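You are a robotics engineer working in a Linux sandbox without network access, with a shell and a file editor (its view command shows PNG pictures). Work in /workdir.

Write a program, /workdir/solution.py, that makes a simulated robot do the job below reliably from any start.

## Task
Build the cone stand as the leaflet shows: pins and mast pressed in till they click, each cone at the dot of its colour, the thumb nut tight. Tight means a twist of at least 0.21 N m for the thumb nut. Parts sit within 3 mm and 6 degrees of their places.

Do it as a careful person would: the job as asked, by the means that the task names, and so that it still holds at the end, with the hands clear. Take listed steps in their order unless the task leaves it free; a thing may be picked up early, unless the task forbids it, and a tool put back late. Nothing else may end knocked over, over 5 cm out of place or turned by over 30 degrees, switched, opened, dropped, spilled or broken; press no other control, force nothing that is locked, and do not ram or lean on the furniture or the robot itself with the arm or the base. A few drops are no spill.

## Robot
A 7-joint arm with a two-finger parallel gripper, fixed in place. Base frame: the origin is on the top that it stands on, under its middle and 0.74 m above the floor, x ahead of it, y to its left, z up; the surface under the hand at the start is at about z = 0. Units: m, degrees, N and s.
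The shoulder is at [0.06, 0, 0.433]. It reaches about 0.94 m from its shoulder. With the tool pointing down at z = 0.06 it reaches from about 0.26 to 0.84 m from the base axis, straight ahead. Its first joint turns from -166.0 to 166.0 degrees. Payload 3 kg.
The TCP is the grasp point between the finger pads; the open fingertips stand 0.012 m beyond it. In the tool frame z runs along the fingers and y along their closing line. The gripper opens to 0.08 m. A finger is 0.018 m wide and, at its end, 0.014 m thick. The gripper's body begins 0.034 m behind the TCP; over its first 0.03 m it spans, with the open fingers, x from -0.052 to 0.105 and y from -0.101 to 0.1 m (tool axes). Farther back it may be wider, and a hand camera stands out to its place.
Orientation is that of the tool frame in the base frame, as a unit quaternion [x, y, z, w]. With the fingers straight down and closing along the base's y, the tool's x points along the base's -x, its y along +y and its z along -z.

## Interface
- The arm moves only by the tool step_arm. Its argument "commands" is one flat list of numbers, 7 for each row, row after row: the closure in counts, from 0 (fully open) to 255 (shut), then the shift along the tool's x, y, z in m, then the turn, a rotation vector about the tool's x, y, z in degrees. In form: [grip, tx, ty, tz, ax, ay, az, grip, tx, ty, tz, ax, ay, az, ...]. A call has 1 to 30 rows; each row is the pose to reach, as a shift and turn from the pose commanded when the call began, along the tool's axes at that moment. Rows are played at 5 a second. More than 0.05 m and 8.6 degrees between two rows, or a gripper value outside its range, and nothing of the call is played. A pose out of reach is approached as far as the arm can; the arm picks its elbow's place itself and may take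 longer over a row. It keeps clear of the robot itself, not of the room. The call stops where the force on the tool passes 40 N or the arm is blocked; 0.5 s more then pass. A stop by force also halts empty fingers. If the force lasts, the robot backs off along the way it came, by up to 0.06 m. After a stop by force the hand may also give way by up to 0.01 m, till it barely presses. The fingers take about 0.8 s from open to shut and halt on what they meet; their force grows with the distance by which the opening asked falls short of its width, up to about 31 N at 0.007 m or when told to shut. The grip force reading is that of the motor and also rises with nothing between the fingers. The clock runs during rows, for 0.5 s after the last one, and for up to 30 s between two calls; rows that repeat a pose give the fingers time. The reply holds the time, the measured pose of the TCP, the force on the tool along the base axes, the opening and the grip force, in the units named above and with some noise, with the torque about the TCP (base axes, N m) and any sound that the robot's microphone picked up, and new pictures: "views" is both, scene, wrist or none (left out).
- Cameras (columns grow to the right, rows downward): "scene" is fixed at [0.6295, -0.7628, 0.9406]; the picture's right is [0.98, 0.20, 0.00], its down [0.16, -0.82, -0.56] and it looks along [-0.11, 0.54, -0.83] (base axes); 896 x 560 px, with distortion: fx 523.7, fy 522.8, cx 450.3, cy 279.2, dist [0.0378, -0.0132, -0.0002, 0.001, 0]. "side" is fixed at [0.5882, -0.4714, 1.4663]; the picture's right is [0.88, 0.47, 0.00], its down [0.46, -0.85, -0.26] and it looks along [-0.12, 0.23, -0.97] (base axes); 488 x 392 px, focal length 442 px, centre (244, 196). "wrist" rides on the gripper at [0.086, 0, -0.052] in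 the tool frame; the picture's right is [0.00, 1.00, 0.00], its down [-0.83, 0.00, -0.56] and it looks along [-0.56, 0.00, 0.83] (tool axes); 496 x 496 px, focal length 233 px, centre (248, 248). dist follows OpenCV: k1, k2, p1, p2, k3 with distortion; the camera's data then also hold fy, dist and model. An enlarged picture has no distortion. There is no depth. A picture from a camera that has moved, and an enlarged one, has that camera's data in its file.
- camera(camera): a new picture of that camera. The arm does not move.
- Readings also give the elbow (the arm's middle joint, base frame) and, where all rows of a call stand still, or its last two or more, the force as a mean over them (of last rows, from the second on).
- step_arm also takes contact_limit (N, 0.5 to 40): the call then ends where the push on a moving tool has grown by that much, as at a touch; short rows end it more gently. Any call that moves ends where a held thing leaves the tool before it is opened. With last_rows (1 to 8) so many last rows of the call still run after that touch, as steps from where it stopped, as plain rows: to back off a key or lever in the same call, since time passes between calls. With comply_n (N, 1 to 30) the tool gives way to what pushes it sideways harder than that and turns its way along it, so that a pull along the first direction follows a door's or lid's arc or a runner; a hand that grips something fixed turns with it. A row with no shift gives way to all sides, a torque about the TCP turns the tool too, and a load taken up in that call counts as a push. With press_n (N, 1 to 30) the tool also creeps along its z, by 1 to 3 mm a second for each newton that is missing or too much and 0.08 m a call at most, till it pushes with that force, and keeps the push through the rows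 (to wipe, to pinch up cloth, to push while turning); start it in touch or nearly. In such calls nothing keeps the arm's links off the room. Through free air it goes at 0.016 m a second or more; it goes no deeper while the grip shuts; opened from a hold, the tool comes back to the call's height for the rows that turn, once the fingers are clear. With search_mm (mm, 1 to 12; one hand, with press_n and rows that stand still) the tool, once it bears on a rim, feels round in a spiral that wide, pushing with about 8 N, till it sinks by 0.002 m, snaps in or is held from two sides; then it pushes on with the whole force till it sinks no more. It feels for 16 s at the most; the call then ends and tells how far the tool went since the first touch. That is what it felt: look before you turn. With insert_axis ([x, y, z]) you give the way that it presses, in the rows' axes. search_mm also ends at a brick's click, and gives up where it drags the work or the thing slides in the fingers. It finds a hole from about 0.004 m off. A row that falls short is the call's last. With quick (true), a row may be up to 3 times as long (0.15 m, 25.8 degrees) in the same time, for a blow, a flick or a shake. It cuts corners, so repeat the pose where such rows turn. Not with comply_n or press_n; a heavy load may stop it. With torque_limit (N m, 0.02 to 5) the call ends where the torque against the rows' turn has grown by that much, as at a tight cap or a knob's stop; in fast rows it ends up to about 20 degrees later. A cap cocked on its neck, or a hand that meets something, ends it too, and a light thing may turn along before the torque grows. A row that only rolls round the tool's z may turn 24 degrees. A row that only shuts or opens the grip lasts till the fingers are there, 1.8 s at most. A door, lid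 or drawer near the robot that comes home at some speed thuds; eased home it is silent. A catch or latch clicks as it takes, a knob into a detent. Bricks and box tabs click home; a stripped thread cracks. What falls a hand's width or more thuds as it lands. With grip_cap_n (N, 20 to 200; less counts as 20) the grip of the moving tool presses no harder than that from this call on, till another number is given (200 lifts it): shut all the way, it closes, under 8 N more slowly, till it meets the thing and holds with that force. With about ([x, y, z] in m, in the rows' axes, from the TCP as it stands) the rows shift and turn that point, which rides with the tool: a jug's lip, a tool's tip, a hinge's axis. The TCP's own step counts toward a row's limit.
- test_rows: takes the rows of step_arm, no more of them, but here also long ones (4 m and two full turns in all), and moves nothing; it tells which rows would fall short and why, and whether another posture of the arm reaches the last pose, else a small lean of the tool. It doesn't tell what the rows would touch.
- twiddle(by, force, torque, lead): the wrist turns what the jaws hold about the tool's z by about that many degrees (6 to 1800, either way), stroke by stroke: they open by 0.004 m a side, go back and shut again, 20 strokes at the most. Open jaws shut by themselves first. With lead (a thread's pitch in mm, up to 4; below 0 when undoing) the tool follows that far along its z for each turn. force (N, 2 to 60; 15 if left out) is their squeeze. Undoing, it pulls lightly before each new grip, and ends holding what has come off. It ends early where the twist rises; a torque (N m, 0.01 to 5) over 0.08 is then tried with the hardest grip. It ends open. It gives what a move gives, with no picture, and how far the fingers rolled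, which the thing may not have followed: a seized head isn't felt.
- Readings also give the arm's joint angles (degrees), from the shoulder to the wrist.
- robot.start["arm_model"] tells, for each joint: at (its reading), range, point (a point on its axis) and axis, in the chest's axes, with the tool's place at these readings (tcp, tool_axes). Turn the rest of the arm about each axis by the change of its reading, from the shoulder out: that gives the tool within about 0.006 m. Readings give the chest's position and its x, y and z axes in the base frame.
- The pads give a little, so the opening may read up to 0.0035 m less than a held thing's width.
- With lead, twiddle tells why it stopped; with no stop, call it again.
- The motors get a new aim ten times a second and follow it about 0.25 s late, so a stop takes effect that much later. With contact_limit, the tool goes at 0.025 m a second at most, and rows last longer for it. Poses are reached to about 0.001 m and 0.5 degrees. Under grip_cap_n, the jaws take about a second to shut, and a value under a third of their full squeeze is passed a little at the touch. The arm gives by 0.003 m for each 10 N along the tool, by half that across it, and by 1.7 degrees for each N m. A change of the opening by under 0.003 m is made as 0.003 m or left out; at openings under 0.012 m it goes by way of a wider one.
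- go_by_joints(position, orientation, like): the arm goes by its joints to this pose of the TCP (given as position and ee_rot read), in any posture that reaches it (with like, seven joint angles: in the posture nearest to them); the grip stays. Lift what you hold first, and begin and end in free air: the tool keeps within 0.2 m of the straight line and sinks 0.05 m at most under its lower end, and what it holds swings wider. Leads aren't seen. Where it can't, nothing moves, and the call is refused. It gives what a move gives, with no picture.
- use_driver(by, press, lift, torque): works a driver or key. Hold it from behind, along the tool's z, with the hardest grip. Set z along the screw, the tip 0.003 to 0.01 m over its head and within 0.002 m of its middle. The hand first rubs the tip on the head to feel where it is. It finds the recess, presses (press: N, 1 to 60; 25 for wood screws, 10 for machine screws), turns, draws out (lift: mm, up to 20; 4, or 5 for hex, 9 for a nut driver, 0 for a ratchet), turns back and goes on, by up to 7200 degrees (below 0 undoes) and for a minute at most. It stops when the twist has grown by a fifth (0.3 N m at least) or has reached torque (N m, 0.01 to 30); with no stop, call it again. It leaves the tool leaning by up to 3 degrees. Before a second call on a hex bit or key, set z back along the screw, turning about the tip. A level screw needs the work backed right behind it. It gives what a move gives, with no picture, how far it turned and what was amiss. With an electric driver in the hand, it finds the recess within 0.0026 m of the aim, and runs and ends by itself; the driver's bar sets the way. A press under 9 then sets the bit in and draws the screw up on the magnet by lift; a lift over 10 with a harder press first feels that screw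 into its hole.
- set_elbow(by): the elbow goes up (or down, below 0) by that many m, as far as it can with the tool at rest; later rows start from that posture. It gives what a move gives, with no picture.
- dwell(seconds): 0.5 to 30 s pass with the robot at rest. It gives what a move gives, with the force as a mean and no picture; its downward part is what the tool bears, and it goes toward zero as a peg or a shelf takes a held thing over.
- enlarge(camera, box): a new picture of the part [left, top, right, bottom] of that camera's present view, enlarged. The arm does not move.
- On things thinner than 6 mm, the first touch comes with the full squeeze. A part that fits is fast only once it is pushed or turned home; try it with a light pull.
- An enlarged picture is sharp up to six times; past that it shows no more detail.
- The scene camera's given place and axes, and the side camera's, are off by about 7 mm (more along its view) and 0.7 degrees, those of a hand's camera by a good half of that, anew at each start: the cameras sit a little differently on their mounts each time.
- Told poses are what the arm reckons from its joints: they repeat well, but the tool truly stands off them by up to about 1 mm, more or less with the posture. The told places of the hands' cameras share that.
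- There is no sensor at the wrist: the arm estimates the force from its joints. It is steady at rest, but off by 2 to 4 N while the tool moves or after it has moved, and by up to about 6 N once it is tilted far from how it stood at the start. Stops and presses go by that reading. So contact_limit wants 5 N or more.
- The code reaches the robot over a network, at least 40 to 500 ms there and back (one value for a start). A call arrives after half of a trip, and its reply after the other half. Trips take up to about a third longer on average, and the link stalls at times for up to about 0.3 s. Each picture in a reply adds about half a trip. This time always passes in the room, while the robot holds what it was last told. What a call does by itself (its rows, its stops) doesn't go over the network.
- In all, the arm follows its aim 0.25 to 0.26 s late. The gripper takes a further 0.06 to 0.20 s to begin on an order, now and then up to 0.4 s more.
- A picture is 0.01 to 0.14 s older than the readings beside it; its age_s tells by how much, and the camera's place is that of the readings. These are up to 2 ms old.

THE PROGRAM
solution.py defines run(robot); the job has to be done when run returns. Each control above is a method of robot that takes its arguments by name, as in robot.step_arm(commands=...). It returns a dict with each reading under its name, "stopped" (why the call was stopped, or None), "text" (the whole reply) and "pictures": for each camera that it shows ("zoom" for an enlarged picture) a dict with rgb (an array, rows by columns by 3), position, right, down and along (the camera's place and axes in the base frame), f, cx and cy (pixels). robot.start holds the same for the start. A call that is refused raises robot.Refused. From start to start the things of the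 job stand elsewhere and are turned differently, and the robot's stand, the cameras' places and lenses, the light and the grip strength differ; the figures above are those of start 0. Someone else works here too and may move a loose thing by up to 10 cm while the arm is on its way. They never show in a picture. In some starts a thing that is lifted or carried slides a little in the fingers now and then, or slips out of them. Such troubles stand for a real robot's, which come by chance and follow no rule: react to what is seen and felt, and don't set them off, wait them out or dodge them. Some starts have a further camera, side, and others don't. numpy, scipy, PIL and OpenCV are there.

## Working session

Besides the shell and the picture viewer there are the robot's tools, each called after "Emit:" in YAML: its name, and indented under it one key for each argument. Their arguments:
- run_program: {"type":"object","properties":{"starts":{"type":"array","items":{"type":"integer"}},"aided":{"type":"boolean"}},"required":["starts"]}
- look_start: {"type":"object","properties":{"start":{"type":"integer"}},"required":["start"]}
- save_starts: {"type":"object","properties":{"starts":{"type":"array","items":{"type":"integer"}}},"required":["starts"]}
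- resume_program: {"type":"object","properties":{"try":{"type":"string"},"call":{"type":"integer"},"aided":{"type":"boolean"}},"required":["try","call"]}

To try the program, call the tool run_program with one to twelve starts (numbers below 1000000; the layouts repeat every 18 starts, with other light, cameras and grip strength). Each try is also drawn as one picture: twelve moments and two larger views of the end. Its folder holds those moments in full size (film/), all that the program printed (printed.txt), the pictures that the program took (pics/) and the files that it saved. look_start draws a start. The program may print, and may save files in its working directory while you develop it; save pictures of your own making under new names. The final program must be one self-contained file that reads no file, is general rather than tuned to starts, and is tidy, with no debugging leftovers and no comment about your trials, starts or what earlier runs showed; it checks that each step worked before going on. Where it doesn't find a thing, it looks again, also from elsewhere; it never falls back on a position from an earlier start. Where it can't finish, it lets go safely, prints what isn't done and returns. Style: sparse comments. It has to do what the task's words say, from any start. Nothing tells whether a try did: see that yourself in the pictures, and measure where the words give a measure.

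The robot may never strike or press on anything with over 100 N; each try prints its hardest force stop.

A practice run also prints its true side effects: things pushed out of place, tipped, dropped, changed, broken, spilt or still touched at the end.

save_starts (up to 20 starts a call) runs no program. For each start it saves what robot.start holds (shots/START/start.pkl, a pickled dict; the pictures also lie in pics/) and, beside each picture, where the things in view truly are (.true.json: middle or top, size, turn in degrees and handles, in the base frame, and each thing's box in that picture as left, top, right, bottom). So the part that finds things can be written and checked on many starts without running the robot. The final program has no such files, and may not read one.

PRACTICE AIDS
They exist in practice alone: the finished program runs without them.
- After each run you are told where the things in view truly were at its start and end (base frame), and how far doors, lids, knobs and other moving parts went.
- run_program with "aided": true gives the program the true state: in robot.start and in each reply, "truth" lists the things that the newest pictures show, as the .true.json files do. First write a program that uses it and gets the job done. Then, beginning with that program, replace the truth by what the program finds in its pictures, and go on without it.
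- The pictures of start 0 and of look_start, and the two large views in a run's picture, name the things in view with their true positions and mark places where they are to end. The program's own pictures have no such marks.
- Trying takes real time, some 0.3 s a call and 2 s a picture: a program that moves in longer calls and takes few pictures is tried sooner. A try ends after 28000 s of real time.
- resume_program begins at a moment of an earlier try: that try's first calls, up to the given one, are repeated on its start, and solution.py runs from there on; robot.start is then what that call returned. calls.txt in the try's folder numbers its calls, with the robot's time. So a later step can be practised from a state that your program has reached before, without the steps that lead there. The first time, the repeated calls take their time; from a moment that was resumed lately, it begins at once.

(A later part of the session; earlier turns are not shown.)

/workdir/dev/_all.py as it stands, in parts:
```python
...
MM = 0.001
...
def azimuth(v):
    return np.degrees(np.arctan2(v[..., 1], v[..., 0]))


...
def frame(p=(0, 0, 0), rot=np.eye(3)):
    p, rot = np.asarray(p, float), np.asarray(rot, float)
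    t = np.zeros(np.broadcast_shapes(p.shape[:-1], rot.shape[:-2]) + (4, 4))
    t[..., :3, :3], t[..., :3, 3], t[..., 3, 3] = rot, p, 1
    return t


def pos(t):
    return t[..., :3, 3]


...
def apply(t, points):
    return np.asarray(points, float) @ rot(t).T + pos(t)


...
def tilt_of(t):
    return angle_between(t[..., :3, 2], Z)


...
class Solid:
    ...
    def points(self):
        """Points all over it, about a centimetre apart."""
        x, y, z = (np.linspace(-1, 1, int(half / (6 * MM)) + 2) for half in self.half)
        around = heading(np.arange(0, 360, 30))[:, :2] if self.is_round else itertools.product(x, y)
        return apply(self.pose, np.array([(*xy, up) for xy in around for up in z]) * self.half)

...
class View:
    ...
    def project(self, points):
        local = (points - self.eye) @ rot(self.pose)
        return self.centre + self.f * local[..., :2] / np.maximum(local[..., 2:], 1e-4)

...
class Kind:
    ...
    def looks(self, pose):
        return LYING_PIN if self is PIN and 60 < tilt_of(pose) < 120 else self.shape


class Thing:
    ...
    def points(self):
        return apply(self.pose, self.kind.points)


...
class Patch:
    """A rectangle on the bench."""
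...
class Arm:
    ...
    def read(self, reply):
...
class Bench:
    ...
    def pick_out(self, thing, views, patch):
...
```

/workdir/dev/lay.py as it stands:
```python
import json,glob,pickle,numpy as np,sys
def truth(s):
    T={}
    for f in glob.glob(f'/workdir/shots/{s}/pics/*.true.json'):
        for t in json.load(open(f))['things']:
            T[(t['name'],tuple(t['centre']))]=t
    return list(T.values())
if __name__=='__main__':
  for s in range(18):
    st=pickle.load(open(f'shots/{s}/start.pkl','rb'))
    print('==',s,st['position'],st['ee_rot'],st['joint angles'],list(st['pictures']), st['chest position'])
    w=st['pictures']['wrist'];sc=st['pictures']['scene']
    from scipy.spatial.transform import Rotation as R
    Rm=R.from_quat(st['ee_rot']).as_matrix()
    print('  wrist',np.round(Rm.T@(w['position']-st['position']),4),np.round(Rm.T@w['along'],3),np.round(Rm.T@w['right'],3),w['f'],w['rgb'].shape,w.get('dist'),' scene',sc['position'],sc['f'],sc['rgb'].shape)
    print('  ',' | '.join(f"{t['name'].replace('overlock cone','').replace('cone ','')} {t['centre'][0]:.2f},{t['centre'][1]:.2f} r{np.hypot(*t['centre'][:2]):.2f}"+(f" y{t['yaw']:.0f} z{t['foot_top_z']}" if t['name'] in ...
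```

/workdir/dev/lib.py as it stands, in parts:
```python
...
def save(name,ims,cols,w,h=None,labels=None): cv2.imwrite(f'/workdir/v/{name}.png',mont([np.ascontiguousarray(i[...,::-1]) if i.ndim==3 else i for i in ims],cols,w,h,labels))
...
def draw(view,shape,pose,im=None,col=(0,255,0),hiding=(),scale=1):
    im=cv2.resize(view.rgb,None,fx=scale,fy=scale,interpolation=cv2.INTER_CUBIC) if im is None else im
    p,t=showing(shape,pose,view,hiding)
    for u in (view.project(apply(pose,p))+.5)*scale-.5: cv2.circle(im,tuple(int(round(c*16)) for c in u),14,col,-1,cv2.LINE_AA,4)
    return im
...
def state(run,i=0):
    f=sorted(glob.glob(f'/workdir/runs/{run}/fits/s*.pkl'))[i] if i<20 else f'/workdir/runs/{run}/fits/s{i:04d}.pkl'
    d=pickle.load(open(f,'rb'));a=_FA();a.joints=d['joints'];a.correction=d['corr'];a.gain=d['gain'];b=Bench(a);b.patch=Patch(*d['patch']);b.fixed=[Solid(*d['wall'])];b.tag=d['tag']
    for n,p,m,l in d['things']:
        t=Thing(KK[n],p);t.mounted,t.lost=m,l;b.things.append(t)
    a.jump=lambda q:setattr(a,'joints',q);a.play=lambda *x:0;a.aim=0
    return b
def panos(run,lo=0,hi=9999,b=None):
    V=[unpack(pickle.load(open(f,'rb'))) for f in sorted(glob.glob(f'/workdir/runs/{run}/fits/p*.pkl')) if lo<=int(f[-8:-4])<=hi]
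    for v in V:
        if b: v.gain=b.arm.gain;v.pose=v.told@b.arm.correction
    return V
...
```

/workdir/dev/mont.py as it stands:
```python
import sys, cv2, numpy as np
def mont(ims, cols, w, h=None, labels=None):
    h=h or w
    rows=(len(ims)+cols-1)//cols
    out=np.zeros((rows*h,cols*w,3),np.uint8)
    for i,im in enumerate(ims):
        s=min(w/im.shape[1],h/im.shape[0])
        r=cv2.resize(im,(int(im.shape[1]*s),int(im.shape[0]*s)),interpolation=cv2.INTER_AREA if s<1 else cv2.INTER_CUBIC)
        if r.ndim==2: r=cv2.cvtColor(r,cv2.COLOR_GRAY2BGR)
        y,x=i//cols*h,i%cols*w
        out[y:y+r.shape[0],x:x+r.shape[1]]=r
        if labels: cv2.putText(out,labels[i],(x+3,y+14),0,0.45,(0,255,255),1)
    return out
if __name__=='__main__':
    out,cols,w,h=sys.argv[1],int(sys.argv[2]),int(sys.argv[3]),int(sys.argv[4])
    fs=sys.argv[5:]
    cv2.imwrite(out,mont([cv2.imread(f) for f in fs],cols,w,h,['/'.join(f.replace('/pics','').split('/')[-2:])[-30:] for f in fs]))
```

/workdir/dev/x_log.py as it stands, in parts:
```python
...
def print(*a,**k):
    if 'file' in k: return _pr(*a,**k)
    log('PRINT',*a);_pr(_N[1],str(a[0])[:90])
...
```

```bash
cd /workdir; cat src/80_job.py; cat dev/lib.py dev/x_log.py dev/x_inject.py dev/l.sh dev/t_plan.py dev/t_hold.py dev/ed.py
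```

```text
# ---------------------------------------------------------------- the job

FOOT, SHOULDER_Z = 10, 190
TIGHT = 0.25
# How far short of its place a part may stop before it is pressed or screwed home.
LEEWAY = {PIN: 9 * MM, MAST: 9 * MM, NUT: 9.5 * MM}
# Where a part that does not go in is tried next, in mm along and across the pads.
HOPS = [(0, 0), (1.6, 0), (-1.6, 0), (0.8, 1.3), (-0.8, -1.3), (0.8, -1.3), (-0.8, 1.3),
        (3.4, 0), (-3.4, 0)]


def leaflet_steps(bench, dots):
    base, mast, guide, washer, nut = (bench.all(k)[0] for k in (BASE, MAST, GUIDE, WASHER, NUT))
    cones = [bench.all(CONES[THREADS.index(colour)])[0] for colour in dots]
    posts = list(zip(BOSSES, bench.all(PIN)[::-1], bench.all(SEAT), cones))
    return (
        [Step(pin, base, (x, BOSS_Y, FOOT), [base], 16) for x, pin, _, _ in posts]
        + [Step(seat, base, (x, BOSS_Y, 26), [pin, base], 84) for x, pin, seat, _ in posts]
        + [Step(cone, base, (x, BOSS_Y, 30), [pin, seat, base], 80) for x, pin, seat, cone in posts]
        + [Step(mast, base, (0, SOCKET_Y, FOOT), [base], 28),
           Step(guide, base, (0, SOCKET_Y, SHOULDER_Z), [mast], 39),
           Step(washer, base, (0, SOCKET_Y, SHOULDER_Z + 20), [mast, guide], 19),
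           Step(nut, base, (0, SOCKET_Y, SHOULDER_Z + 28), [mast, guide, washer], 11)])


class Builder:
    def __init__(self, robot):
        self.arm = Arm(robot)
        self.bench = Bench(self.arm)
        self.way_out, self.presses = None, 0

    def bring_within_reach(self, thing):
        """Moves a part to a free spot, and before it the cones that stand in the way."""
        bench = self.bench
        cones = [cone for cone in bench.things if cone.kind in CONES and cone is not thing]
        for cone in sorted(cones, key=lambda cone: norm(pos(cone.pose) - 0.9 * pos(thing.pose))):
            if not is_reachable(bench, thing) and is_reachable(bench, cone):
                self.carry_out(lay_bys(bench, cone)[0])
        if thing.kind not in (PIN, MAST) and is_reachable(bench, thing):
            self.carry_out(lay_bys(bench, thing)[0])

    def carry_out(self, step):
        bench, thing = self.bench, step.thing
        self.arm.sounds, self.presses = '', 0
        for _ in range(9):
            try:
                if thing.lost:
                    self.trace(step)
                if not self.is_engaged(step):
                    self.fetch(step)
                    self.secure(step, self.put(step))
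                elif thing.kind in LEEWAY or not self.is_home(step):
                    self.secure(step, self.retake(step))
                return self.inspect(step)
            except Trouble as trouble:
                print(f'{thing.kind.name}: {trouble}')
                self.recover()
        raise Trouble(f'the {thing.kind.name} could not be fitted')

    def secure(self, step, home):
        if step.thing.kind in (PIN, MAST):
            self.press(step.thing.kind, home)
        if step.thing.kind is NUT and step.onto:
            self.tighten(step.thing, home)
        self.let_go()

    def trace(self, step):
        """Finds a part that has got away: on the way into its place, or on the bench."""
        is_near = norm((pos(step.thing.pose) - pos(step.goal))[:2]) < 0.05
        if not (is_near and self.look_over(step)):
            self.bench.seek(step.thing)

    def recover(self):
        arm, bench = self.arm, self.bench
        arm.call('dwell', seconds=1)
        if bench.held and arm.opening < 3 * MM:
            bench.carried().lost, bench.held = True, None
            arm.grip(OPEN / 2)
        self.withdraw()
        if arm.knocks > 2:
            raise Trouble('the arm keeps meeting something that was not seen')

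    def withdraw(self):
        goal, self.way_out = self.way_out, None
        return goal is not None and self.arm.line(goal, step=0.012)

    def let_go(self):
        arm, bench = self.arm, self.bench
        if bench.held:
            bench.carried()
            bench.held = None
            arm.grip(arm.opening + PLAY)
        self.withdraw()

    def hold(self):
        return Hold(0, inv(self.bench.in_hand), self.arm.opening)

    def height(self, home):
        return (pos(self.arm.tool) - pos(home))[2]

    def is_engaged(self, step):
        thing, offset = step.thing, pos(step.thing.pose) - pos(step.goal)
        return (thing is not self.bench.held and not thing.lost and tilt_of(thing.pose) < 12
                and norm(offset[:2]) < 4 * MM and offset[2] < step.depth - 2 * MM)

    def fetch(self, step):
        """Gets the part into a hold in which it can be fitted."""
        bench, thing = self.bench, step.thing
        for _ in range(3):
            if not bench.held:
                bench.look_at(thing.points.mean(0) * (1, 1, 0), 0.4)
                bench.glance()
                plans = (plan(bench, other) for other in [step] + lay_bys(bench, thing))
                choice = next(filter(None, plans), None)
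                if not choice:
                    if thing.kind is PIN and not stands(thing):
                        thing.pose = end_over_end(PIN, thing.pose)
                    raise Trouble('no grip fits')
                self.take(thing, *choice)
                stopped = self.withdraw()
                if stopped:
                    raise Trouble(f'lifting it was stopped: {stopped}')
            bench.check_hold()
            if put_stances(bench, step, self.hold()):
                return
            self.lay_by()
        raise Trouble('no hold suits its place')

    def lay_by(self):
        for step in lay_bys(self.bench, self.bench.held):
            if put_stances(self.bench, step, self.hold()):
                self.put(step)
                return self.let_go()
        raise Trouble('there is no room to put it down')

    def take(self, thing, hold, stance):
        arm, bench = self.arm, self.bench
        relative = inv(thing.pose) @ stance.tool
        bench.travel(stance.joints)
        arm.asked = hold.width + PLAY
        for span, share in ((8, 0.6), (4, 0)):
            if not bench.refit(thing, span):
                thing.lost = True
                raise Trouble('it is no longer where it was')
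            self.way_out = shifted(thing.pose @ relative, stance.way)
            goal = shifted(thing.pose @ relative, share * stance.way)
            stopped = arm.line(goal) if share else arm.line(goal, step=5 * MM, contact_limit=12)
            if stopped:
                raise Trouble(f'the hand did not get to it: {stopped}')
        arm.grip(0)
        if abs(arm.opening - hold.width) > 5 * MM:
            arm.grip(hold.width + PLAY)
            raise Trouble('the fingers missed it')
        bench.held, bench.in_hand = thing, inv(arm.tool) @ thing.pose
        bench.in_hand[1, 3] -= apply(bench.in_hand, pos(hold.pose))[1]

    def retake(self, step):
        """Takes hold of a part that has stopped short of its place."""
        choice = plan(self.bench, step)
        if not choice:
            raise Trouble('it cannot be reached where it sits')
        self.take(step.thing, *choice)
        home = shifted(self.arm.aim, (pos(step.goal) - pos(step.thing.pose)) * Z)
        return self.lower(step, home)

    def put(self, step):
        """Carries the held part to its place; returns the tool's pose with the part home."""
        arm, bench = self.arm, self.bench
        for _ in range(4):
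            usable = put_stances(bench, step, self.hold())[:12:2]
            stance = next((one for one in usable if bench.way(arm.joints, one.joints)), None)
            if not stance:
                raise Trouble('there is no way to its place')
            spin = frame(rot=rot(inv(step.goal) @ stance.tool @ bench.in_hand))
            bench.travel(stance.joints)
            if self.is_as_known(step):
                hover = shifted(step.goal @ spin @ inv(bench.in_hand), (step.depth + 4 * MM) * Z)
                self.way_out = shifted(hover, 0.036 * Z)
                if not arm.line(hover, step=0.01, rest=2) and self.is_as_known(step):
                    lag = pos((arm.aim - arm.tool) @ bench.in_hand) * (1, 1, 0)
                    home = step.goal @ spin @ inv(bench.in_hand)
                    return self.lower(step, shifted(home, 0.7 * lag * (0.7 < norm(lag) / MM < 4)))
                self.withdraw()
        raise Trouble('it does not stay still')

    def is_as_known(self, step):
        """Looks at the base and at the held part; says whether neither has moved much."""
        if step.base.kind is not BASE or self.bench.refit(step.base, 8, pos(step.goal)):
            return self.bench.check_hold()
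        self.withdraw()
        self.bench.seek(step.base)
        return False

    def lower(self, step, home):
        """Lowers the held part till it is in, trying next to the place where it catches."""
        arm, kind, fall = self.arm, step.thing.kind, short_of(step, self.hold())
        across = unit(rot(home)[:, 1] * (1, 1, 0))
        level = self.height(home)
        for hop in HOPS:
            goal = shifted(home, MM * (hop[0] * np.cross(across, Z) + hop[1] * across))
            arm.line(shifted(arm.aim, (level - self.height(home)) * Z), shifted(goal, level * Z))
            for _ in range(3):
                before = self.height(home)
                arm.line(shifted(goal, (fall or -2 * MM) * Z), step=3 * MM, contact_limit=10)
                if arm.opening < 3 * MM:
                    raise Trouble('it has left the fingers')
                if self.height(home) < fall + LEEWAY.get(kind, 2 * MM) or self.has_clicked(kind):
                    return goal
                if self.height(home) > min(before, step.depth) - MM:
                    break
                goal = shifted(goal, (pos(arm.tool) - pos(goal)) * (1, 1, 0))
            level = self.height(home) + 4 * MM
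        raise Trouble('it does not go down')

    def has_clicked(self, kind):
        return kind in (PIN, MAST) and 'snap' in self.arm.sounds

    def press(self, kind, home):
        arm = self.arm
        self.presses += 1
        for _ in range(20):
            if (arm.force[2] > (16 if self.has_clicked(kind) else 31) or self.height(home) < -4 * MM
                    or arm.move_by(-1.5 * MM * Z, step=MM)):
                break
        arm.line(shifted(home, self.height(home) * Z))

    def tighten(self, nut, home):
        arm, opening = self.arm, self.arm.opening + PLAY
        self.bench.held = None
        for spell in range(7):
            stopped = arm.call('twiddle', by=600, force=15, torque=1.2 * TIGHT, lead=1.0)
            arm.aim, arm.asked = arm.tool, opening
            arm.line(shifted(home, max(self.height(home), 0) * Z))
            nut.pose = arm.aim @ self.bench.in_hand
            may_be_tight = (stopped or spell > 2) and self.height(home) < 3 * MM
            if may_be_tight and all(self.bears_twist() for _ in range(2)):
                return
        raise Trouble('it does not get tight')

    def bears_twist(self):
        """Rolls the shut fingers on towards the nut's next corner. The torque reading wanders
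        while the arm moves, so only its drop on letting go counts."""
        arm, rest, opening = self.arm, self.arm.aim, self.arm.asked
        least, borne = None, 0
        for roll in np.arange(1, 37) * 1.2:
            if least is None:
                arm.grip(0)
                least = arm.torque[2]
            arm.play([rest @ upright(0, 0, 0, roll)])
            held, least = arm.torque[2], min(least, arm.torque[2])
            if held - least > 1.3 * TIGHT:
                arm.grip(opening)
                least, borne = None, held - arm.torque[2]
            if borne > TIGHT:
                break
        arm.grip(opening)
        arm.line(rest)
        return borne > TIGHT

    def locate(self, step, view):
        """Looks for a part at its place or higher up on the way in; says whether it is there."""
        thing, hiding = step.thing, self.bench.hiding(step.thing)
        shape, slack = thing.kind.shape, (0.7, 0.7, 1.5, 0.7, 0.7, 2)
        pose, score = fit(shape, step.goal, [view], slack, hiding=hiding)
        if score < 0.75:
            higher = [search(shape, shifted(step.goal, up * Z), [view],
                             {0: (3, 1), 1: (3, 1), 2: (8, 1)}, hiding=hiding)
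                      for up in np.arange(6 * MM, step.depth + 6 * MM, 15 * MM)]
            fits = [fit(shape, guess, [view], slack, hiding=hiding) for guess in higher]
            pose, score = max([(pose, score + 0.06)] + fits, key=lambda result: result[1])
        if score > SURE:
            thing.pose = pose
        return score > SURE

    def is_home(self, step):
        off = inv(step.goal) @ step.thing.pose
        turned = abs(yaw_of(off)) * (step.thing.kind is GUIDE)
        return norm(pos(off)) < 2.5 * MM and max(tilt_of(off), turned) < 5

    def look_over(self, step):
        """Looks for a part at its place, from both sides of the base if need be."""
        arm, bench, thing = self.arm, self.bench, step.thing
        span = np.vstack([apply(shifted(step.goal, up * Z), thing.kind.points)
                          for up in (0, step.depth / 2)])
        seen = self.locate(step, arm.close_up(span))
        for side in (-90, 90):
            if not (seen and self.is_home(step)):
                bench.look_at(span.mean(0), 0.28, 0.15 * heading(yaw_of(step.goal) + side))
                if step.base.kind is BASE and not bench.refit(step.base):
                    bench.seek(step.base)
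                seen |= self.locate(step, arm.close_up(span))
        thing.lost = not seen
        return seen

    def inspect(self, step):
        if not (self.look_over(step) and self.is_home(step)):
            raise Trouble('it is not in its place')
        if self.presses in (1, 2) and not self.has_clicked(step.thing.kind):
            raise Trouble('it did not click')
        step.thing.mounted = step.base.kind is BASE
        if step.thing.mounted:
            step.thing.pose = step.goal

    def finish(self):
        """Puts down what the hand still holds and takes the hand clear."""
        arm, bench = self.arm, self.bench
        if bench.held:
            try:
                self.lay_by()
            except Trouble:
                self.way_out = arm.aim
                arm.move_by(-pos(arm.aim) * Z, step=5 * MM, contact_limit=8)
                self.let_go()
        for base in bench.all(BASE):
            bench.look_at(pos(base.pose) + 0.1 * Z, 0.4, 0.2 * heading(yaw_of(base.pose) - 90))


def run(robot):
    builder = Builder(robot)
    bench, steps = builder.bench, []
    try:
        steps = leaflet_steps(bench, bench.dot_colours(bench.refine_camera(bench.survey())))
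        for thing in barred(bench, steps):
            builder.bring_within_reach(thing)
        for step in steps:
            builder.carry_out(step)
    except Trouble as trouble:
        left = ', '.join(step.thing.kind.name for step in steps if not step.thing.mounted)
        print(f'Not finished: {trouble}. Still to be fitted: {left or "all parts"}.')
    try:
        builder.finish()
    except Trouble as trouble:
        print(f'The hand stays where it is: {trouble}.')
import os
os.environ["OMP_NUM_THREADS"]=os.environ["OPENBLAS_NUM_THREADS"]="1"
import glob,sys,json,pickle,time,os
sys.path.insert(0,'/workdir/dev')
exec(compile(''.join(open(f).read() for f in sorted(glob.glob('/workdir/src/*.py'))),'/workdir/dev/_all.py','exec'))
open('/workdir/dev/_all.py','w').write(''.join(open(f).read() for f in sorted(glob.glob('/workdir/src/*.py'))))
np.set_printoptions(precision=4,suppress=True,linewidth=170)
from lay import truth
from mont import mont
def start(s): return pickle.load(open(f'/workdir/shots/{s}/start.pkl','rb'))
def save(name,ims,cols,w,h=None,labels=None): cv2.imwrite(f'/workdir/v/{name}.png',mont([np.ascontiguousarray(i[...,::-1]) if i.ndim==3 else i for i in ims],cols,w,h,labels))
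SHOTS=sorted(int(s) for s in os.listdir('/workdir/shots'))
def unpack(d):
    v=View.__new__(View);v.__dict__.update(d)
    if 'hand' not in d: v.hand=v.covered([] if v.tool is None else [s.moved(v.tool) for s in hand_outline(v.opening)])
    if v.rgb.ndim<3: v.rgb=cv2.imdecode(v.rgb,1);v.hand=cv2.imdecode(v.hand,0)>0
    return v
def views(run): return [unpack(d) for d in pickle.load(open(f'/workdir/runs/{run}/views.pkl','rb'))]
def draw(view,shape,pose,im=None,col=(0,255,0),hiding=(),scale=1):
    im=cv2.resize(view.rgb,None,fx=scale,fy=scale,interpolation=cv2.INTER_CUBIC) if im is None else im
    p,t=showing(shape,pose,view,hiding)
    for u in (view.project(apply(pose,p))+.5)*scale-.5: cv2.circle(im,tuple(int(round(c*16)) for c in u),14,col,-1,cv2.LINE_AA,4)
    return im
SURVEYS={int(r.split('start')[1]):r for r in sorted(os.listdir('/workdir/runs')) if r[:3] in('005','007','008')}
def survey(s):
    V=views(SURVEYS[s]);P=V[1::2]
    g=np.median([v.balance() for v in P],0)
    for v in P: v.gain=g;v.kept={}
    return P
import re,ast
def texts(run):
    out={}
    for blk in open(f'/workdir/runs/{run}/texts.txt').read().split('\n#'):
        L=blk.lstrip('#').split('\n');d={'call':L[0].split()[1],'args':L[0]}
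        for l in L[1:]:
            k,_,v=l.partition(': ')
            try: d[k]=np.array(ast.literal_eval(v))
            except Exception: d[k]=v
        out[int(L[0].split()[0])]=d
    return out
KK={k.name:k for k in [BASE,LEAFLET,RACK,PIN,MAST,SEAT,GUIDE,WASHER,NUT]+CONES}
class _FA: opening=.05
def state(run,i=0):
    f=sorted(glob.glob(f'/workdir/runs/{run}/fits/s*.pkl'))[i] if i<20 else f'/workdir/runs/{run}/fits/s{i:04d}.pkl'
    d=pickle.load(open(f,'rb'));a=_FA();a.joints=d['joints'];a.correction=d['corr'];a.gain=d['gain'];b=Bench(a);b.patch=Patch(*d['patch']);b.fixed=[Solid(*d['wall'])];b.tag=d['tag']
    for n,p,m,l in d['things']:
        t=Thing(KK[n],p);t.mounted,t.lost=m,l;b.things.append(t)
    a.jump=lambda q:setattr(a,'joints',q);a.play=lambda *x:0;a.aim=0
    return b
def panos(run,lo=0,hi=9999,b=None):
    V=[unpack(pickle.load(open(f,'rb'))) for f in sorted(glob.glob(f'/workdir/runs/{run}/fits/p*.pkl')) if lo<=int(f[-8:-4])<=hi]
    for v in V:
        if b: v.gain=b.arm.gain;v.pose=v.told@b.arm.correction
    return V
def fitdata(run,n):
    v,k,g,p,h=pickle.load(open(f'/workdir/runs/{run}/fits/{n:03d}.pkl','rb'));return unpack(v),KK[k[0]],g,p,[Solid(*x) for x in h]

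import pickle,os,time,traceback,resource
np.set_printoptions(precision=2,suppress=True,linewidth=200)
_L=open('log.txt','w');_N=[0,0];_A=[None];os.makedirs('fits',exist_ok=True);_T0=time.time()
def log(*a): print(f'{_N[1]:4d}',*a,file=_L,flush=True)
log('CWD',os.getcwd())
def tw(t): return np.concatenate([pos(t)/MM,rotvec(rot(t))])
class _Spy:
    def __init__(s,r): s.r=r;s.start=r.start;s.Refused=r.Refused
    def __getattr__(s,n):
        f=getattr(s.r,n)
        def g(**k):
            try: r=f(**k)
            except s.Refused as e: log('REFUSED',n,e,np.round(k.get('like',0)),_A[0].joints);raise
            _N[1]+=1;o={a:b for a,b in k.items() if a not in('commands','position','orientation','like','camera','box','insert_axis')}
            extra={a:b for a,b in r.items() if a not in s.start and not a.startswith(('joints allow','stopped in')) and a not in('mean force','stopped','text','pictures','truth')}
            if 'position' in r and (o or r['stopped'] or extra or norm(r['wrist_force'])>8): log('   ',n,o,np.array(r['position'])/MM,'F',np.array(r.get('mean force',r['wrist_force'])),'op',round(r['opening']/MM,1),(r['stopped'] or '').replace('the force on the tool changed by as much as was asked','TOUCH').split('; the commanded')[0],extra or '')
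            open('texts.txt','a').write(f'#{_N[1]} {n} {o}\n{r.get("text","")[:900]}\n')
            return r
        return g
_ai=Arm.__init__
def _init(s,r): _ai(s,_Spy(r));_A[0]=s
Arm.__init__=_init
def _pack(v): return {**v.__dict__,'rgb':cv2.imencode('.png',v.rgb)[1],'hand':cv2.imencode('.png',v.hand.astype(np.uint8))[1],'tool':_A[0].tool,'opening':_A[0].opening}
def _keep(what,kind,v,guess,p,sc,hiding,pv):
    _N[0]+=1;im=v.rgb.copy();pts,_=showing(kind.shape,p,v,hiding)
    for u in v.project(apply(p,pts)): cv2.circle(im,tuple(int(round(c*16)) for c in u),12,(0,255,0),-1,cv2.LINE_AA,4)
    cv2.imwrite(f'fits/{_N[0]:03d}.jpg',im[...,::-1])
    pickle.dump((_pack(v),[kind.name],guess,p,[(h.pose,h.half,h.is_round) for h in hiding]),open(f'fits/{_N[0]:03d}.pkl','wb'))
    log('  fit',_N[0],what,kind.name,f'{sc:.2f} n{len(pts)}',tw(inv(pv)@p@inv(guess)@pv).round(1))
_settle=settle
def settle(kind,pose,views,hiding,*a,**k):
    p,sc=_settle(kind,pose,views,hiding,*a,**k)
    if views[0].size[0]<600: _keep('refit',kind,views[-1],pose,p,sc,hiding,frame(pos(pose)))
    return p,sc
_bf=between_fingers
def between_fingers(kind,pose,tool,view,hiding):
    p,sc=_bf(kind,pose,tool,view,hiding);_keep('hand',kind,view,pose,p,sc,hiding,tool)
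    if norm(pos(p)-pos(pose))>.0025: log('SLID',kind.name,tw(inv(tool)@p@inv(pose)@tool).round(1))
    return p,sc
_loc=Builder.locate
def _locate(s,st,v):
    r=_loc(s,st,v);t=st.thing;h=s.bench.hiding(t)
    _keep(f'home{int(r)}',t.kind,v,st.goal,t.pose,fit(t.kind.shape,t.pose,[v],[0]*6,None,h,(2,))[1],h,frame(pos(st.goal)));return r
Builder.locate=_locate
def _wrap(c,n,f):
    o=getattr(c,n)
    def g(s,*a,**k):
        log(n.upper(),f(s,*a));return o(s,*a,**k)
    setattr(c,n,g)
def _clock(s): return f"sim {s.arm.reply['clock']:.0f} real {time.time()-_T0:.0f} cpu {time.process_time():.0f} rss {resource.getrusage(resource.RUSAGE_SELF).ru_maxrss//1024}"
def _state(b,tag): pickle.dump(dict(things=[(t.kind.name,t.pose,t.mounted,t.lost) for t in b.things],patch=(b.patch.pose,b.patch.half),wall=(b.fixed[0].pose,b.fixed[0].half),corr=b.arm.correction,gain=b.arm.gain,joints=b.arm.joints,tag=tag),open(f'fits/s{_N[1]:04d}.pkl','wb'));return ''
_wrap(Builder,'carry_out',lambda s,st:f'{st.thing.kind.name} {_clock(s)}'+_state(s.bench,s.bench.things.index(st.thing)))
_wrap(Builder,'finish',_clock)
_wrap(Builder,'lay_by',lambda s:'')
_wrap(Builder,'take',lambda s,t,h,st:f'{t.kind.name} {pos(t.pose)/MM} lean {180-tilt_of(st.tool):.0f} cost {st.cost:.1f}')
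_wrap(Bench,'seek',lambda s,t,*a:f'{t.kind.name} {pos(t.pose)/MM}'+_state(s,s.things.index(t)))
_wrap(Bench,'dot_colours',lambda s,*a:tw(s.arm.correction))
_tb=Builder.bears_twist
def _twist(s):
    n=_N[1];r=_tb(s);log('TWIST',f'{r:.2f} steps {_N[1]-n-3}');return r
Builder.bears_twist=_twist
_gr=Arm.grip
def _grip(s,o,**k):
    t,was=s.torque[2],s.asked;_gr(s,o,**k)
    if was==0 and o>0 and pos(s.tool)[2]>.22: log('DROP',f'{t-s.torque[2]:.2f}')
Arm.grip=_grip
_pr=print
def print(*a,**k):
    if 'file' in k: return _pr(*a,**k)
    log('PRINT',*a);_pr(_N[1],str(a[0])[:90])
_pan=Arm.panorama
def _pano(s):
    v=_pan(s);pickle.dump(_pack(v),open(f'fits/p{_N[1]:04d}.pkl','wb'));return v
Arm.panorama=_pano

_S=int(os.getcwd().split('start')[-1])
_PLAN={0:(0,1,5),1:(8,12,14),2:(2,9,13,15),3:(3,10,12),4:(1,6,11),5:(12,15,4)}[_S//18%6]
_CUR=[None,-1];_RNG=np.random.default_rng(_S);_DONE=set()
_co=Builder.carry_out
def _carry(s,st):
    if st.base.kind is BASE: _CUR[1]+=1
    return _co(s,st)
Builder.carry_out=_carry
_put=Builder.put
def _put2(s,st):
    arm,bench=s.arm,s.bench
    if _CUR[1] in _PLAN and _CUR[1] not in _DONE and st.base.kind is BASE:
        _DONE.add(_CUR[1]);stance=put_stances(bench,st,s.hold())[0];W=[arm.joints]+(bench.way(arm.joints,stance.joints) or [arm.joints])
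        u=_RNG.uniform(0,.7)*(len(W)-1);i=int(u)
        for q in W[1:i+1]+[W[i]+(u-i)*(W[i+1]-W[i])]: arm.jump(q)
        log('INJECT drop',st.thing.kind.name,pos(arm.tool)/MM)
        arm.asked=OPEN;arm.move_by(.01*heading(_RNG.uniform(0,360)),step=.003);arm.grip(0)
        raise Trouble('test drop')
    return _put(s,st)
Builder.put=_put2
_ti=Builder.tighten
def _tight(s,n,h):
    _ti(s,n,h);arm=s.arm;rest,o=arm.aim,arm.asked;arm.grip(0);T=[]
    for r in np.arange(2,65,2): arm.play([rest@upright(0,0,0,r)]);T.append(arm.torque[2])
    log('STRIP',arm.reply['grip_force'],np.array(T).round(1),arm.sounds);arm.grip(o);arm.line(rest);s.bears_twist()
Builder.tighten=_tight
#!/bin/bash
# usage: l.sh run from to
awk -v a=$2 -v b=$3 '$1>=a&&$1<=b' /workdir/runs/$1/log.txt | sed "s/  */ /g; s/step_arm //; s/'contact_limit'/cl/; s/\[ /[/g" | cut -c1-${4:-140}
exec(open('/workdir/dev/lib.py').read())
KINDS={k.name:k for k,_ in KIT}
class FakeArm: opening=.05;joints=np.array([0,-10,0,125,0,65,0.])
def make(pose,half,wall,T):
    b=Bench(FakeArm());b.patch=Patch(pose,half);b.fixed=[Solid(*wall)]
    b.things=[Thing(KINDS[n],p) for n,p in T];rack,=b.all(FULL_RACK);rack.kind=RACK
    b.things+=[Thing(k,rack.pose@frame((x*MM,0,5*MM))) for k,x in [(MAST,0)]+[(PIN,x) for x in RACK_HOLES]]
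    b.arm.jump=lambda q:setattr(b.arm,'joints',q);b.arm.play=lambda *a:0;b.arm.aim=0
    return b
def layout(s): return make(*pickle.load(open(f'/workdir/dev/found_{s}.pkl','rb')))
def do(b,st):
    th=st.thing;out=''
    for _ in range(3):
        try: b.look_at(th.points.mean(0)*(1,1,0),.4)
        except Trouble as e: out+='LOOK!'
        ch=next(filter(None,(plan(b,o) for o in [st]+lay_bys(b,th))),None)
        if not ch: return out+f'NONE!{np.round(pos(th.pose),2)}'
        hold,pick=ch;b.arm.joints=pick.joints;b.held=th;b.in_hand=inv(hold.pose);b.arm.opening=hold.width
        tg=next(o for o in [st]+lay_bys(b,th) if put_stances(b,o,hold))
        put=next((p for p in put_stances(b,tg,hold)[:12:2] if b.way(pick.joints,p.joints)),None);b.held=None;b.arm.opening+=PLAY
        if not put: return out+'NOWAY!'
        b.arm.joints=put.joints;th.pose=tg.goal
        if tg is not st or pick.cost+put.cost>9: out+=f"{'' if tg is st else 'relay'}{180-tilt_of(hold.pose):.0f}:{pick.cost:.0f}+{put.cost:.0f} "
        if tg is st: return out
    return out+'LOOP!'
def job(b):
    out='';B=Builder.__new__(Builder);B.bench=b;L=[];B.carry_out=lambda st:L.append('early '+st.thing.kind.name[:4]+do(b,st))
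    for t in barred(b,leaflet_steps(b,THREADS)): B.bring_within_reach(t)
    out=' '.join(L)+' '
    for st in leaflet_steps(b,THREADS):
        r=do(b,st);st.thing.pose=st.goal
        if r: out+=f'{st.thing.kind.name[:4]}:{r} '
    return out
def one(s):
    t0=time.time();return f'{s:2d} '+job(layout(s))+f'{time.time()-t0:.0f}s'
if __name__=='__main__':
    from multiprocessing import Pool
    with Pool(2) as p:
        for o in p.imap(one,[int(a) for a in sys.argv[1:]] or range(18)): print(o,flush=True)
def why(b,q,th):
    c,r=arm_balls(q[None]);hc,hr=placed_balls(link_frames(q[None])[7],PALM_BALLS);o=[]
    for n,S in [(t.kind.name,t.solids) for t in b.things if t is not th]+[('stand',ROBOT_STAND),('trunk',ROBOT_TRUNK),('wall',b.fixed),('top',[TOP])]:
        d=np.min([s.distance(c[0]) for s in S],0)-r-8*MM
        o+=[(round(float(d.min()/MM)),f'arm{d.argmin()}',n)]*(n!='trunk')+[(round(float(gaps(hc,hr,S)[0]/MM)),'hand',n)]
    return sorted(o)[:3]
exec(open('/workdir/dev/lib.py').read())
KK={k.name:k for k in [PIN,MAST,SEAT,GUIDE,WASHER,NUT]+CONES}
def one(a):
    run,n=a;rng=np.random.default_rng(n)
    d,name,g,p,h=pickle.load(open(f'/workdir/runs/{run}/fits/{n:03d}.pkl','rb'));v=unpack(d);k=KK[name[0]];h=[Solid(*x) for x in h];T=d['tool']
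    t=time.time();q,sc=between_fingers(k,g,T,v,h)
    e=lambda a,b:(pos(inv(T)@a)-pos(inv(T)@b))/MM
    out=f'{run[-2:]} {n} {name[0][:8]} {sc:.2f} {np.round(e(q,g),1)} |'
    for i in range(3):
        g2=T@twist([rng.uniform(-7,7),0,rng.uniform(-6,6),0,rng.uniform(-8,8),0])@inv(T)@q
        q2,s2=between_fingers(k,g2,T,v,h);out+=f' {s2:.2f}:{norm(e(q2,q)):.1f}'
    return out+f' {time.time()-t:.0f}s'
if __name__=='__main__':
    J=[]
    for run in ('012_start32','012_start33','012_start26'):
        prev=None;seen={}
        for l in open(f'/workdir/runs/{run}/log.txt'):
            if 'PICK' in l: c=0;prev=l
            if '] hand' in l:
                call=l.split()[0]
                if call not in seen:
                    seen[call]=1;c+=1
                    if c==2 or (c==1 and 'pin' not in l and 'seat' not in l and 'cone' not in l): J.append((run,int(l.split()[2])))
    from multiprocessing import Pool
    cv2.setNumThreads(1)
    with Pool(2) as p:
        for o in p.imap(one,J): print(o,flush=True)
import sys
def sub(f,a,b,n=1):
    p='/workdir/'+f;s=open(p).read()
    assert s.count(a)>=1,(f,a[:60])
    assert n!=1 or s.count(a)==1,('multi',f,a[:60])
    open(p,'w').write(s.replace(a,b))
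def between(f,a,b,new):
    p='/workdir/'+f;s=open(p).read();i=s.index(a);j=s.index(b,i) if b else len(s)
    open(p,'w').write(s[:i]+new+s[j:])
```

```bash
cd /workdir; ls runs/016_start108/fits | grep '^s' | tr '\n' ' '; echo; for r in 108 148 168 207; do echo == $r; grep -E "PRINT|SEEK|INJECT" runs/016_start$r/log.txt | cut -c1-120 | awk '{k=$0; sub(/^ *[0-9]+ /,"",k); if(k!=p) print; p=k}' | head -24; done
```

```text
s0074.pkl s0092.pkl s0184.pkl s0249.pkl s0267.pkl s0306.pkl s0384.pkl s0421.pkl s0460.pkl s0492.pkl s0512.pkl 
== 108
  88 INJECT drop pin [497.7 -69.1 220.2]
  90 PRINT pin: test drop
  92 SEEK pin [495.32 -79.02 141.84]
 174 PRINT pin: it is not in its place
 184 SEEK pin [ 405.73 -101.33    6.44]
 263 INJECT drop pin [332.8 110.  148.1]
 265 PRINT pin: test drop
 267 SEEK pin [328.37 116.37  68.25]
 304 PRINT pin: it is no longer where it was
 306 SEEK pin [341.56 115.41   3.7 ]
 508 INJECT drop seat [ 362.6 -124.8  114.4]
 510 PRINT seat: test drop
 512 SEEK seat [ 371.18 -123.19   97.43]
 542 PRINT seat: no grip fits
 571 PRINT Not finished: the seat could not be fitted. Still to be fitted: seat, seat, seat, yellow cone, green cone, re
== 148
 149 INJECT drop pin [167.8 372.  218.9]
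 151 PRINT pin: test drop
 153 SEEK pin [159.4 368.  138.7]
 325 PRINT seat: lifting it was stopped: stopped in row 8: the held thing left the tool; the commanded pose is now the m
 327 SEEK seat [416.81 -63.17  74.3 ]
 456 INJECT drop green cone [720.4  -0.8 229.7]
 458 PRINT green cone: test drop
 460 SEEK green cone [715.04  -9.   145.51]
 590 SEEK base [477.67 240.12   0.  ]
 685 INJECT drop thread guide [499.3 161.  194. ]
 687 PRINT thread guide: test drop
 689 SEEK thread guide [509.15 157.56 179.13]
 734 SEEK base [478.45 239.87   0.  ]
 765 SEEK base [478.3  240.08   0.  ]
 796 SEEK base [478.44 240.1    0.  ]
 827 SEEK base [478.36 240.12   0.  ]
 854 PRINT thread guide: it does not stay still
 860 SEEK base [478.41 240.1    0.  ]
 891 SEEK base [478.27 240.15   0.  ]
 922 SEEK base [478.24 240.16   0.  ]
 953 SEEK base [478.29 240.2    0.  ]
 980 PRINT thread guide: it does not stay still
 986 SEEK base [478.42 240.09   0.  ]
1017 SEEK base [478.15 240.06   0.  ]
== 168
 196 INJECT drop pin [343.6 153.4 183.4]
 198 PRINT pin: test drop
 200 SEEK pin [353.9  155.32 101.9 ]
 232 PRINT pin: no grip fits
 268 PRINT Not finished: the pin could not be fitted. Still to be fitted: pin, seat, seat, seat, seat, yellow cone, gree
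== 207
 158 PRINT pin: the arm was stopped on its way: the held thing left the tool; the commanded pose is now the measured one
 160 SEEK pin [509.41 -39.38 110.18]
 232 PRINT pin: it does not go down
 284 PRINT pin: it is not in its place
 294 SEEK pin [ 504.18 -136.75    5.79]
 324 PRINT pin: no grip fits
 345 PRINT Not finished: the pin could not be fitted. Still to be fitted: pin, pin, seat, seat, seat, seat, yellow cone,
```

```bash
cd /workdir; ls runs/016_start148/fits | grep '^s' | tail -4| tr '\n' ' '; grep -E "PRINT|SEEK|INJECT" runs/016_start148/log.txt | cut -c1-120 | tail -8
cat > /tmp/a.py <<'E'
exec(open('/workdir/dev/lib.py').read())
ims=[]
for run,n in (('016_start108',512),('016_start148',1192),('016_start168',200),('016_start207',294)):
    b=state(run,n);th=b.things[b.tag];V=panos(run,n,n+26,b)
    last=th.points.mean(0)*(1,1,0);t=time.time()
    p=b.pick_out(th,V[:3],Patch(frame(last),(.2,.2)));print(run,th.kind.name,len(V),None if p is None else (pos(p)/MM,tilt_of(p),azimuth(p[:3,2])),time.time()-t)
    if p is None: continue
    pickle.dump(p,open(f'/tmp/{run}.pkl','wb'))
    for v in V[:3]:
        im=draw(v,th.kind.looks(p),p);c=v.project(apply(p,th.kind.middle)).astype(int)
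        ims.append(np.pad(im,((200,200),(200,200),(0,0)))[c[1]:c[1]+400,c[0]:c[0]+400])
save('a',ims,3,400)
E
python /tmp/a.py
```

```text
s1079.pkl s1147.pkl s1174.pkl s1192.pkl 1226 PRINT thumb nut: no grip fits
1230 PRINT thumb nut: no grip fits
1234 PRINT thumb nut: no grip fits
1238 PRINT thumb nut: no grip fits
1242 PRINT thumb nut: no grip fits
1246 PRINT thumb nut: no grip fits
1250 PRINT thumb nut: no grip fits
1251 PRINT Not finished: the thumb nut could not be fitted. Still to be fitted: thumb nut.
016_start108 seat 2 None 0.49491071701049805
016_start148 thumb nut 2 None 0.404984712600708
016_start168 pin 2 None 2.36043381690979
016_start207 pin 2 None 2.0102827548980713Traceback (most recent call last):
  File "/tmp/a.py", line 12, in <module>
    save('a',ims,3,400)
    ~~~~^^^^^^^^^^^^^^^
  File "<string>", line 11, in save
cv2.error: OpenCV(4.12.0) /io/opencv/modules/imgcodecs/src/loadsave.cpp:1146: error: (-215:Assertion failed) !_img.empty() in function 'imwrite'
```

```bash
cd /workdir; sed -i 's/n+26,b/n+34,b/' /tmp/a.py; python /tmp/a.py
```

```text
016_start108 seat 3 (array([283.4711, -57.5281,  24.4982]), np.float64(126.54428835026403), np.float64(-77.23131974836511)) 19.23037052154541
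016_start148 thumb nut 3 (array([604.7215, 121.4823,  18.3913]), np.float64(174.21309435777658), np.float64(-157.88240276055745)) 5.168654441833496
016_start168 pin 3 (array([373.8546, 127.509 ,   2.6069]), np.float64(88.32940942061624), np.float64(20.106009794760638)) 20.377557039260864
016_start207 pin 3 (array([ 710.8448, -220.0508,    5.3755]), np.float64(89.99274856506929), np.float64(140.1931313545606)) 38.06644797325134
```

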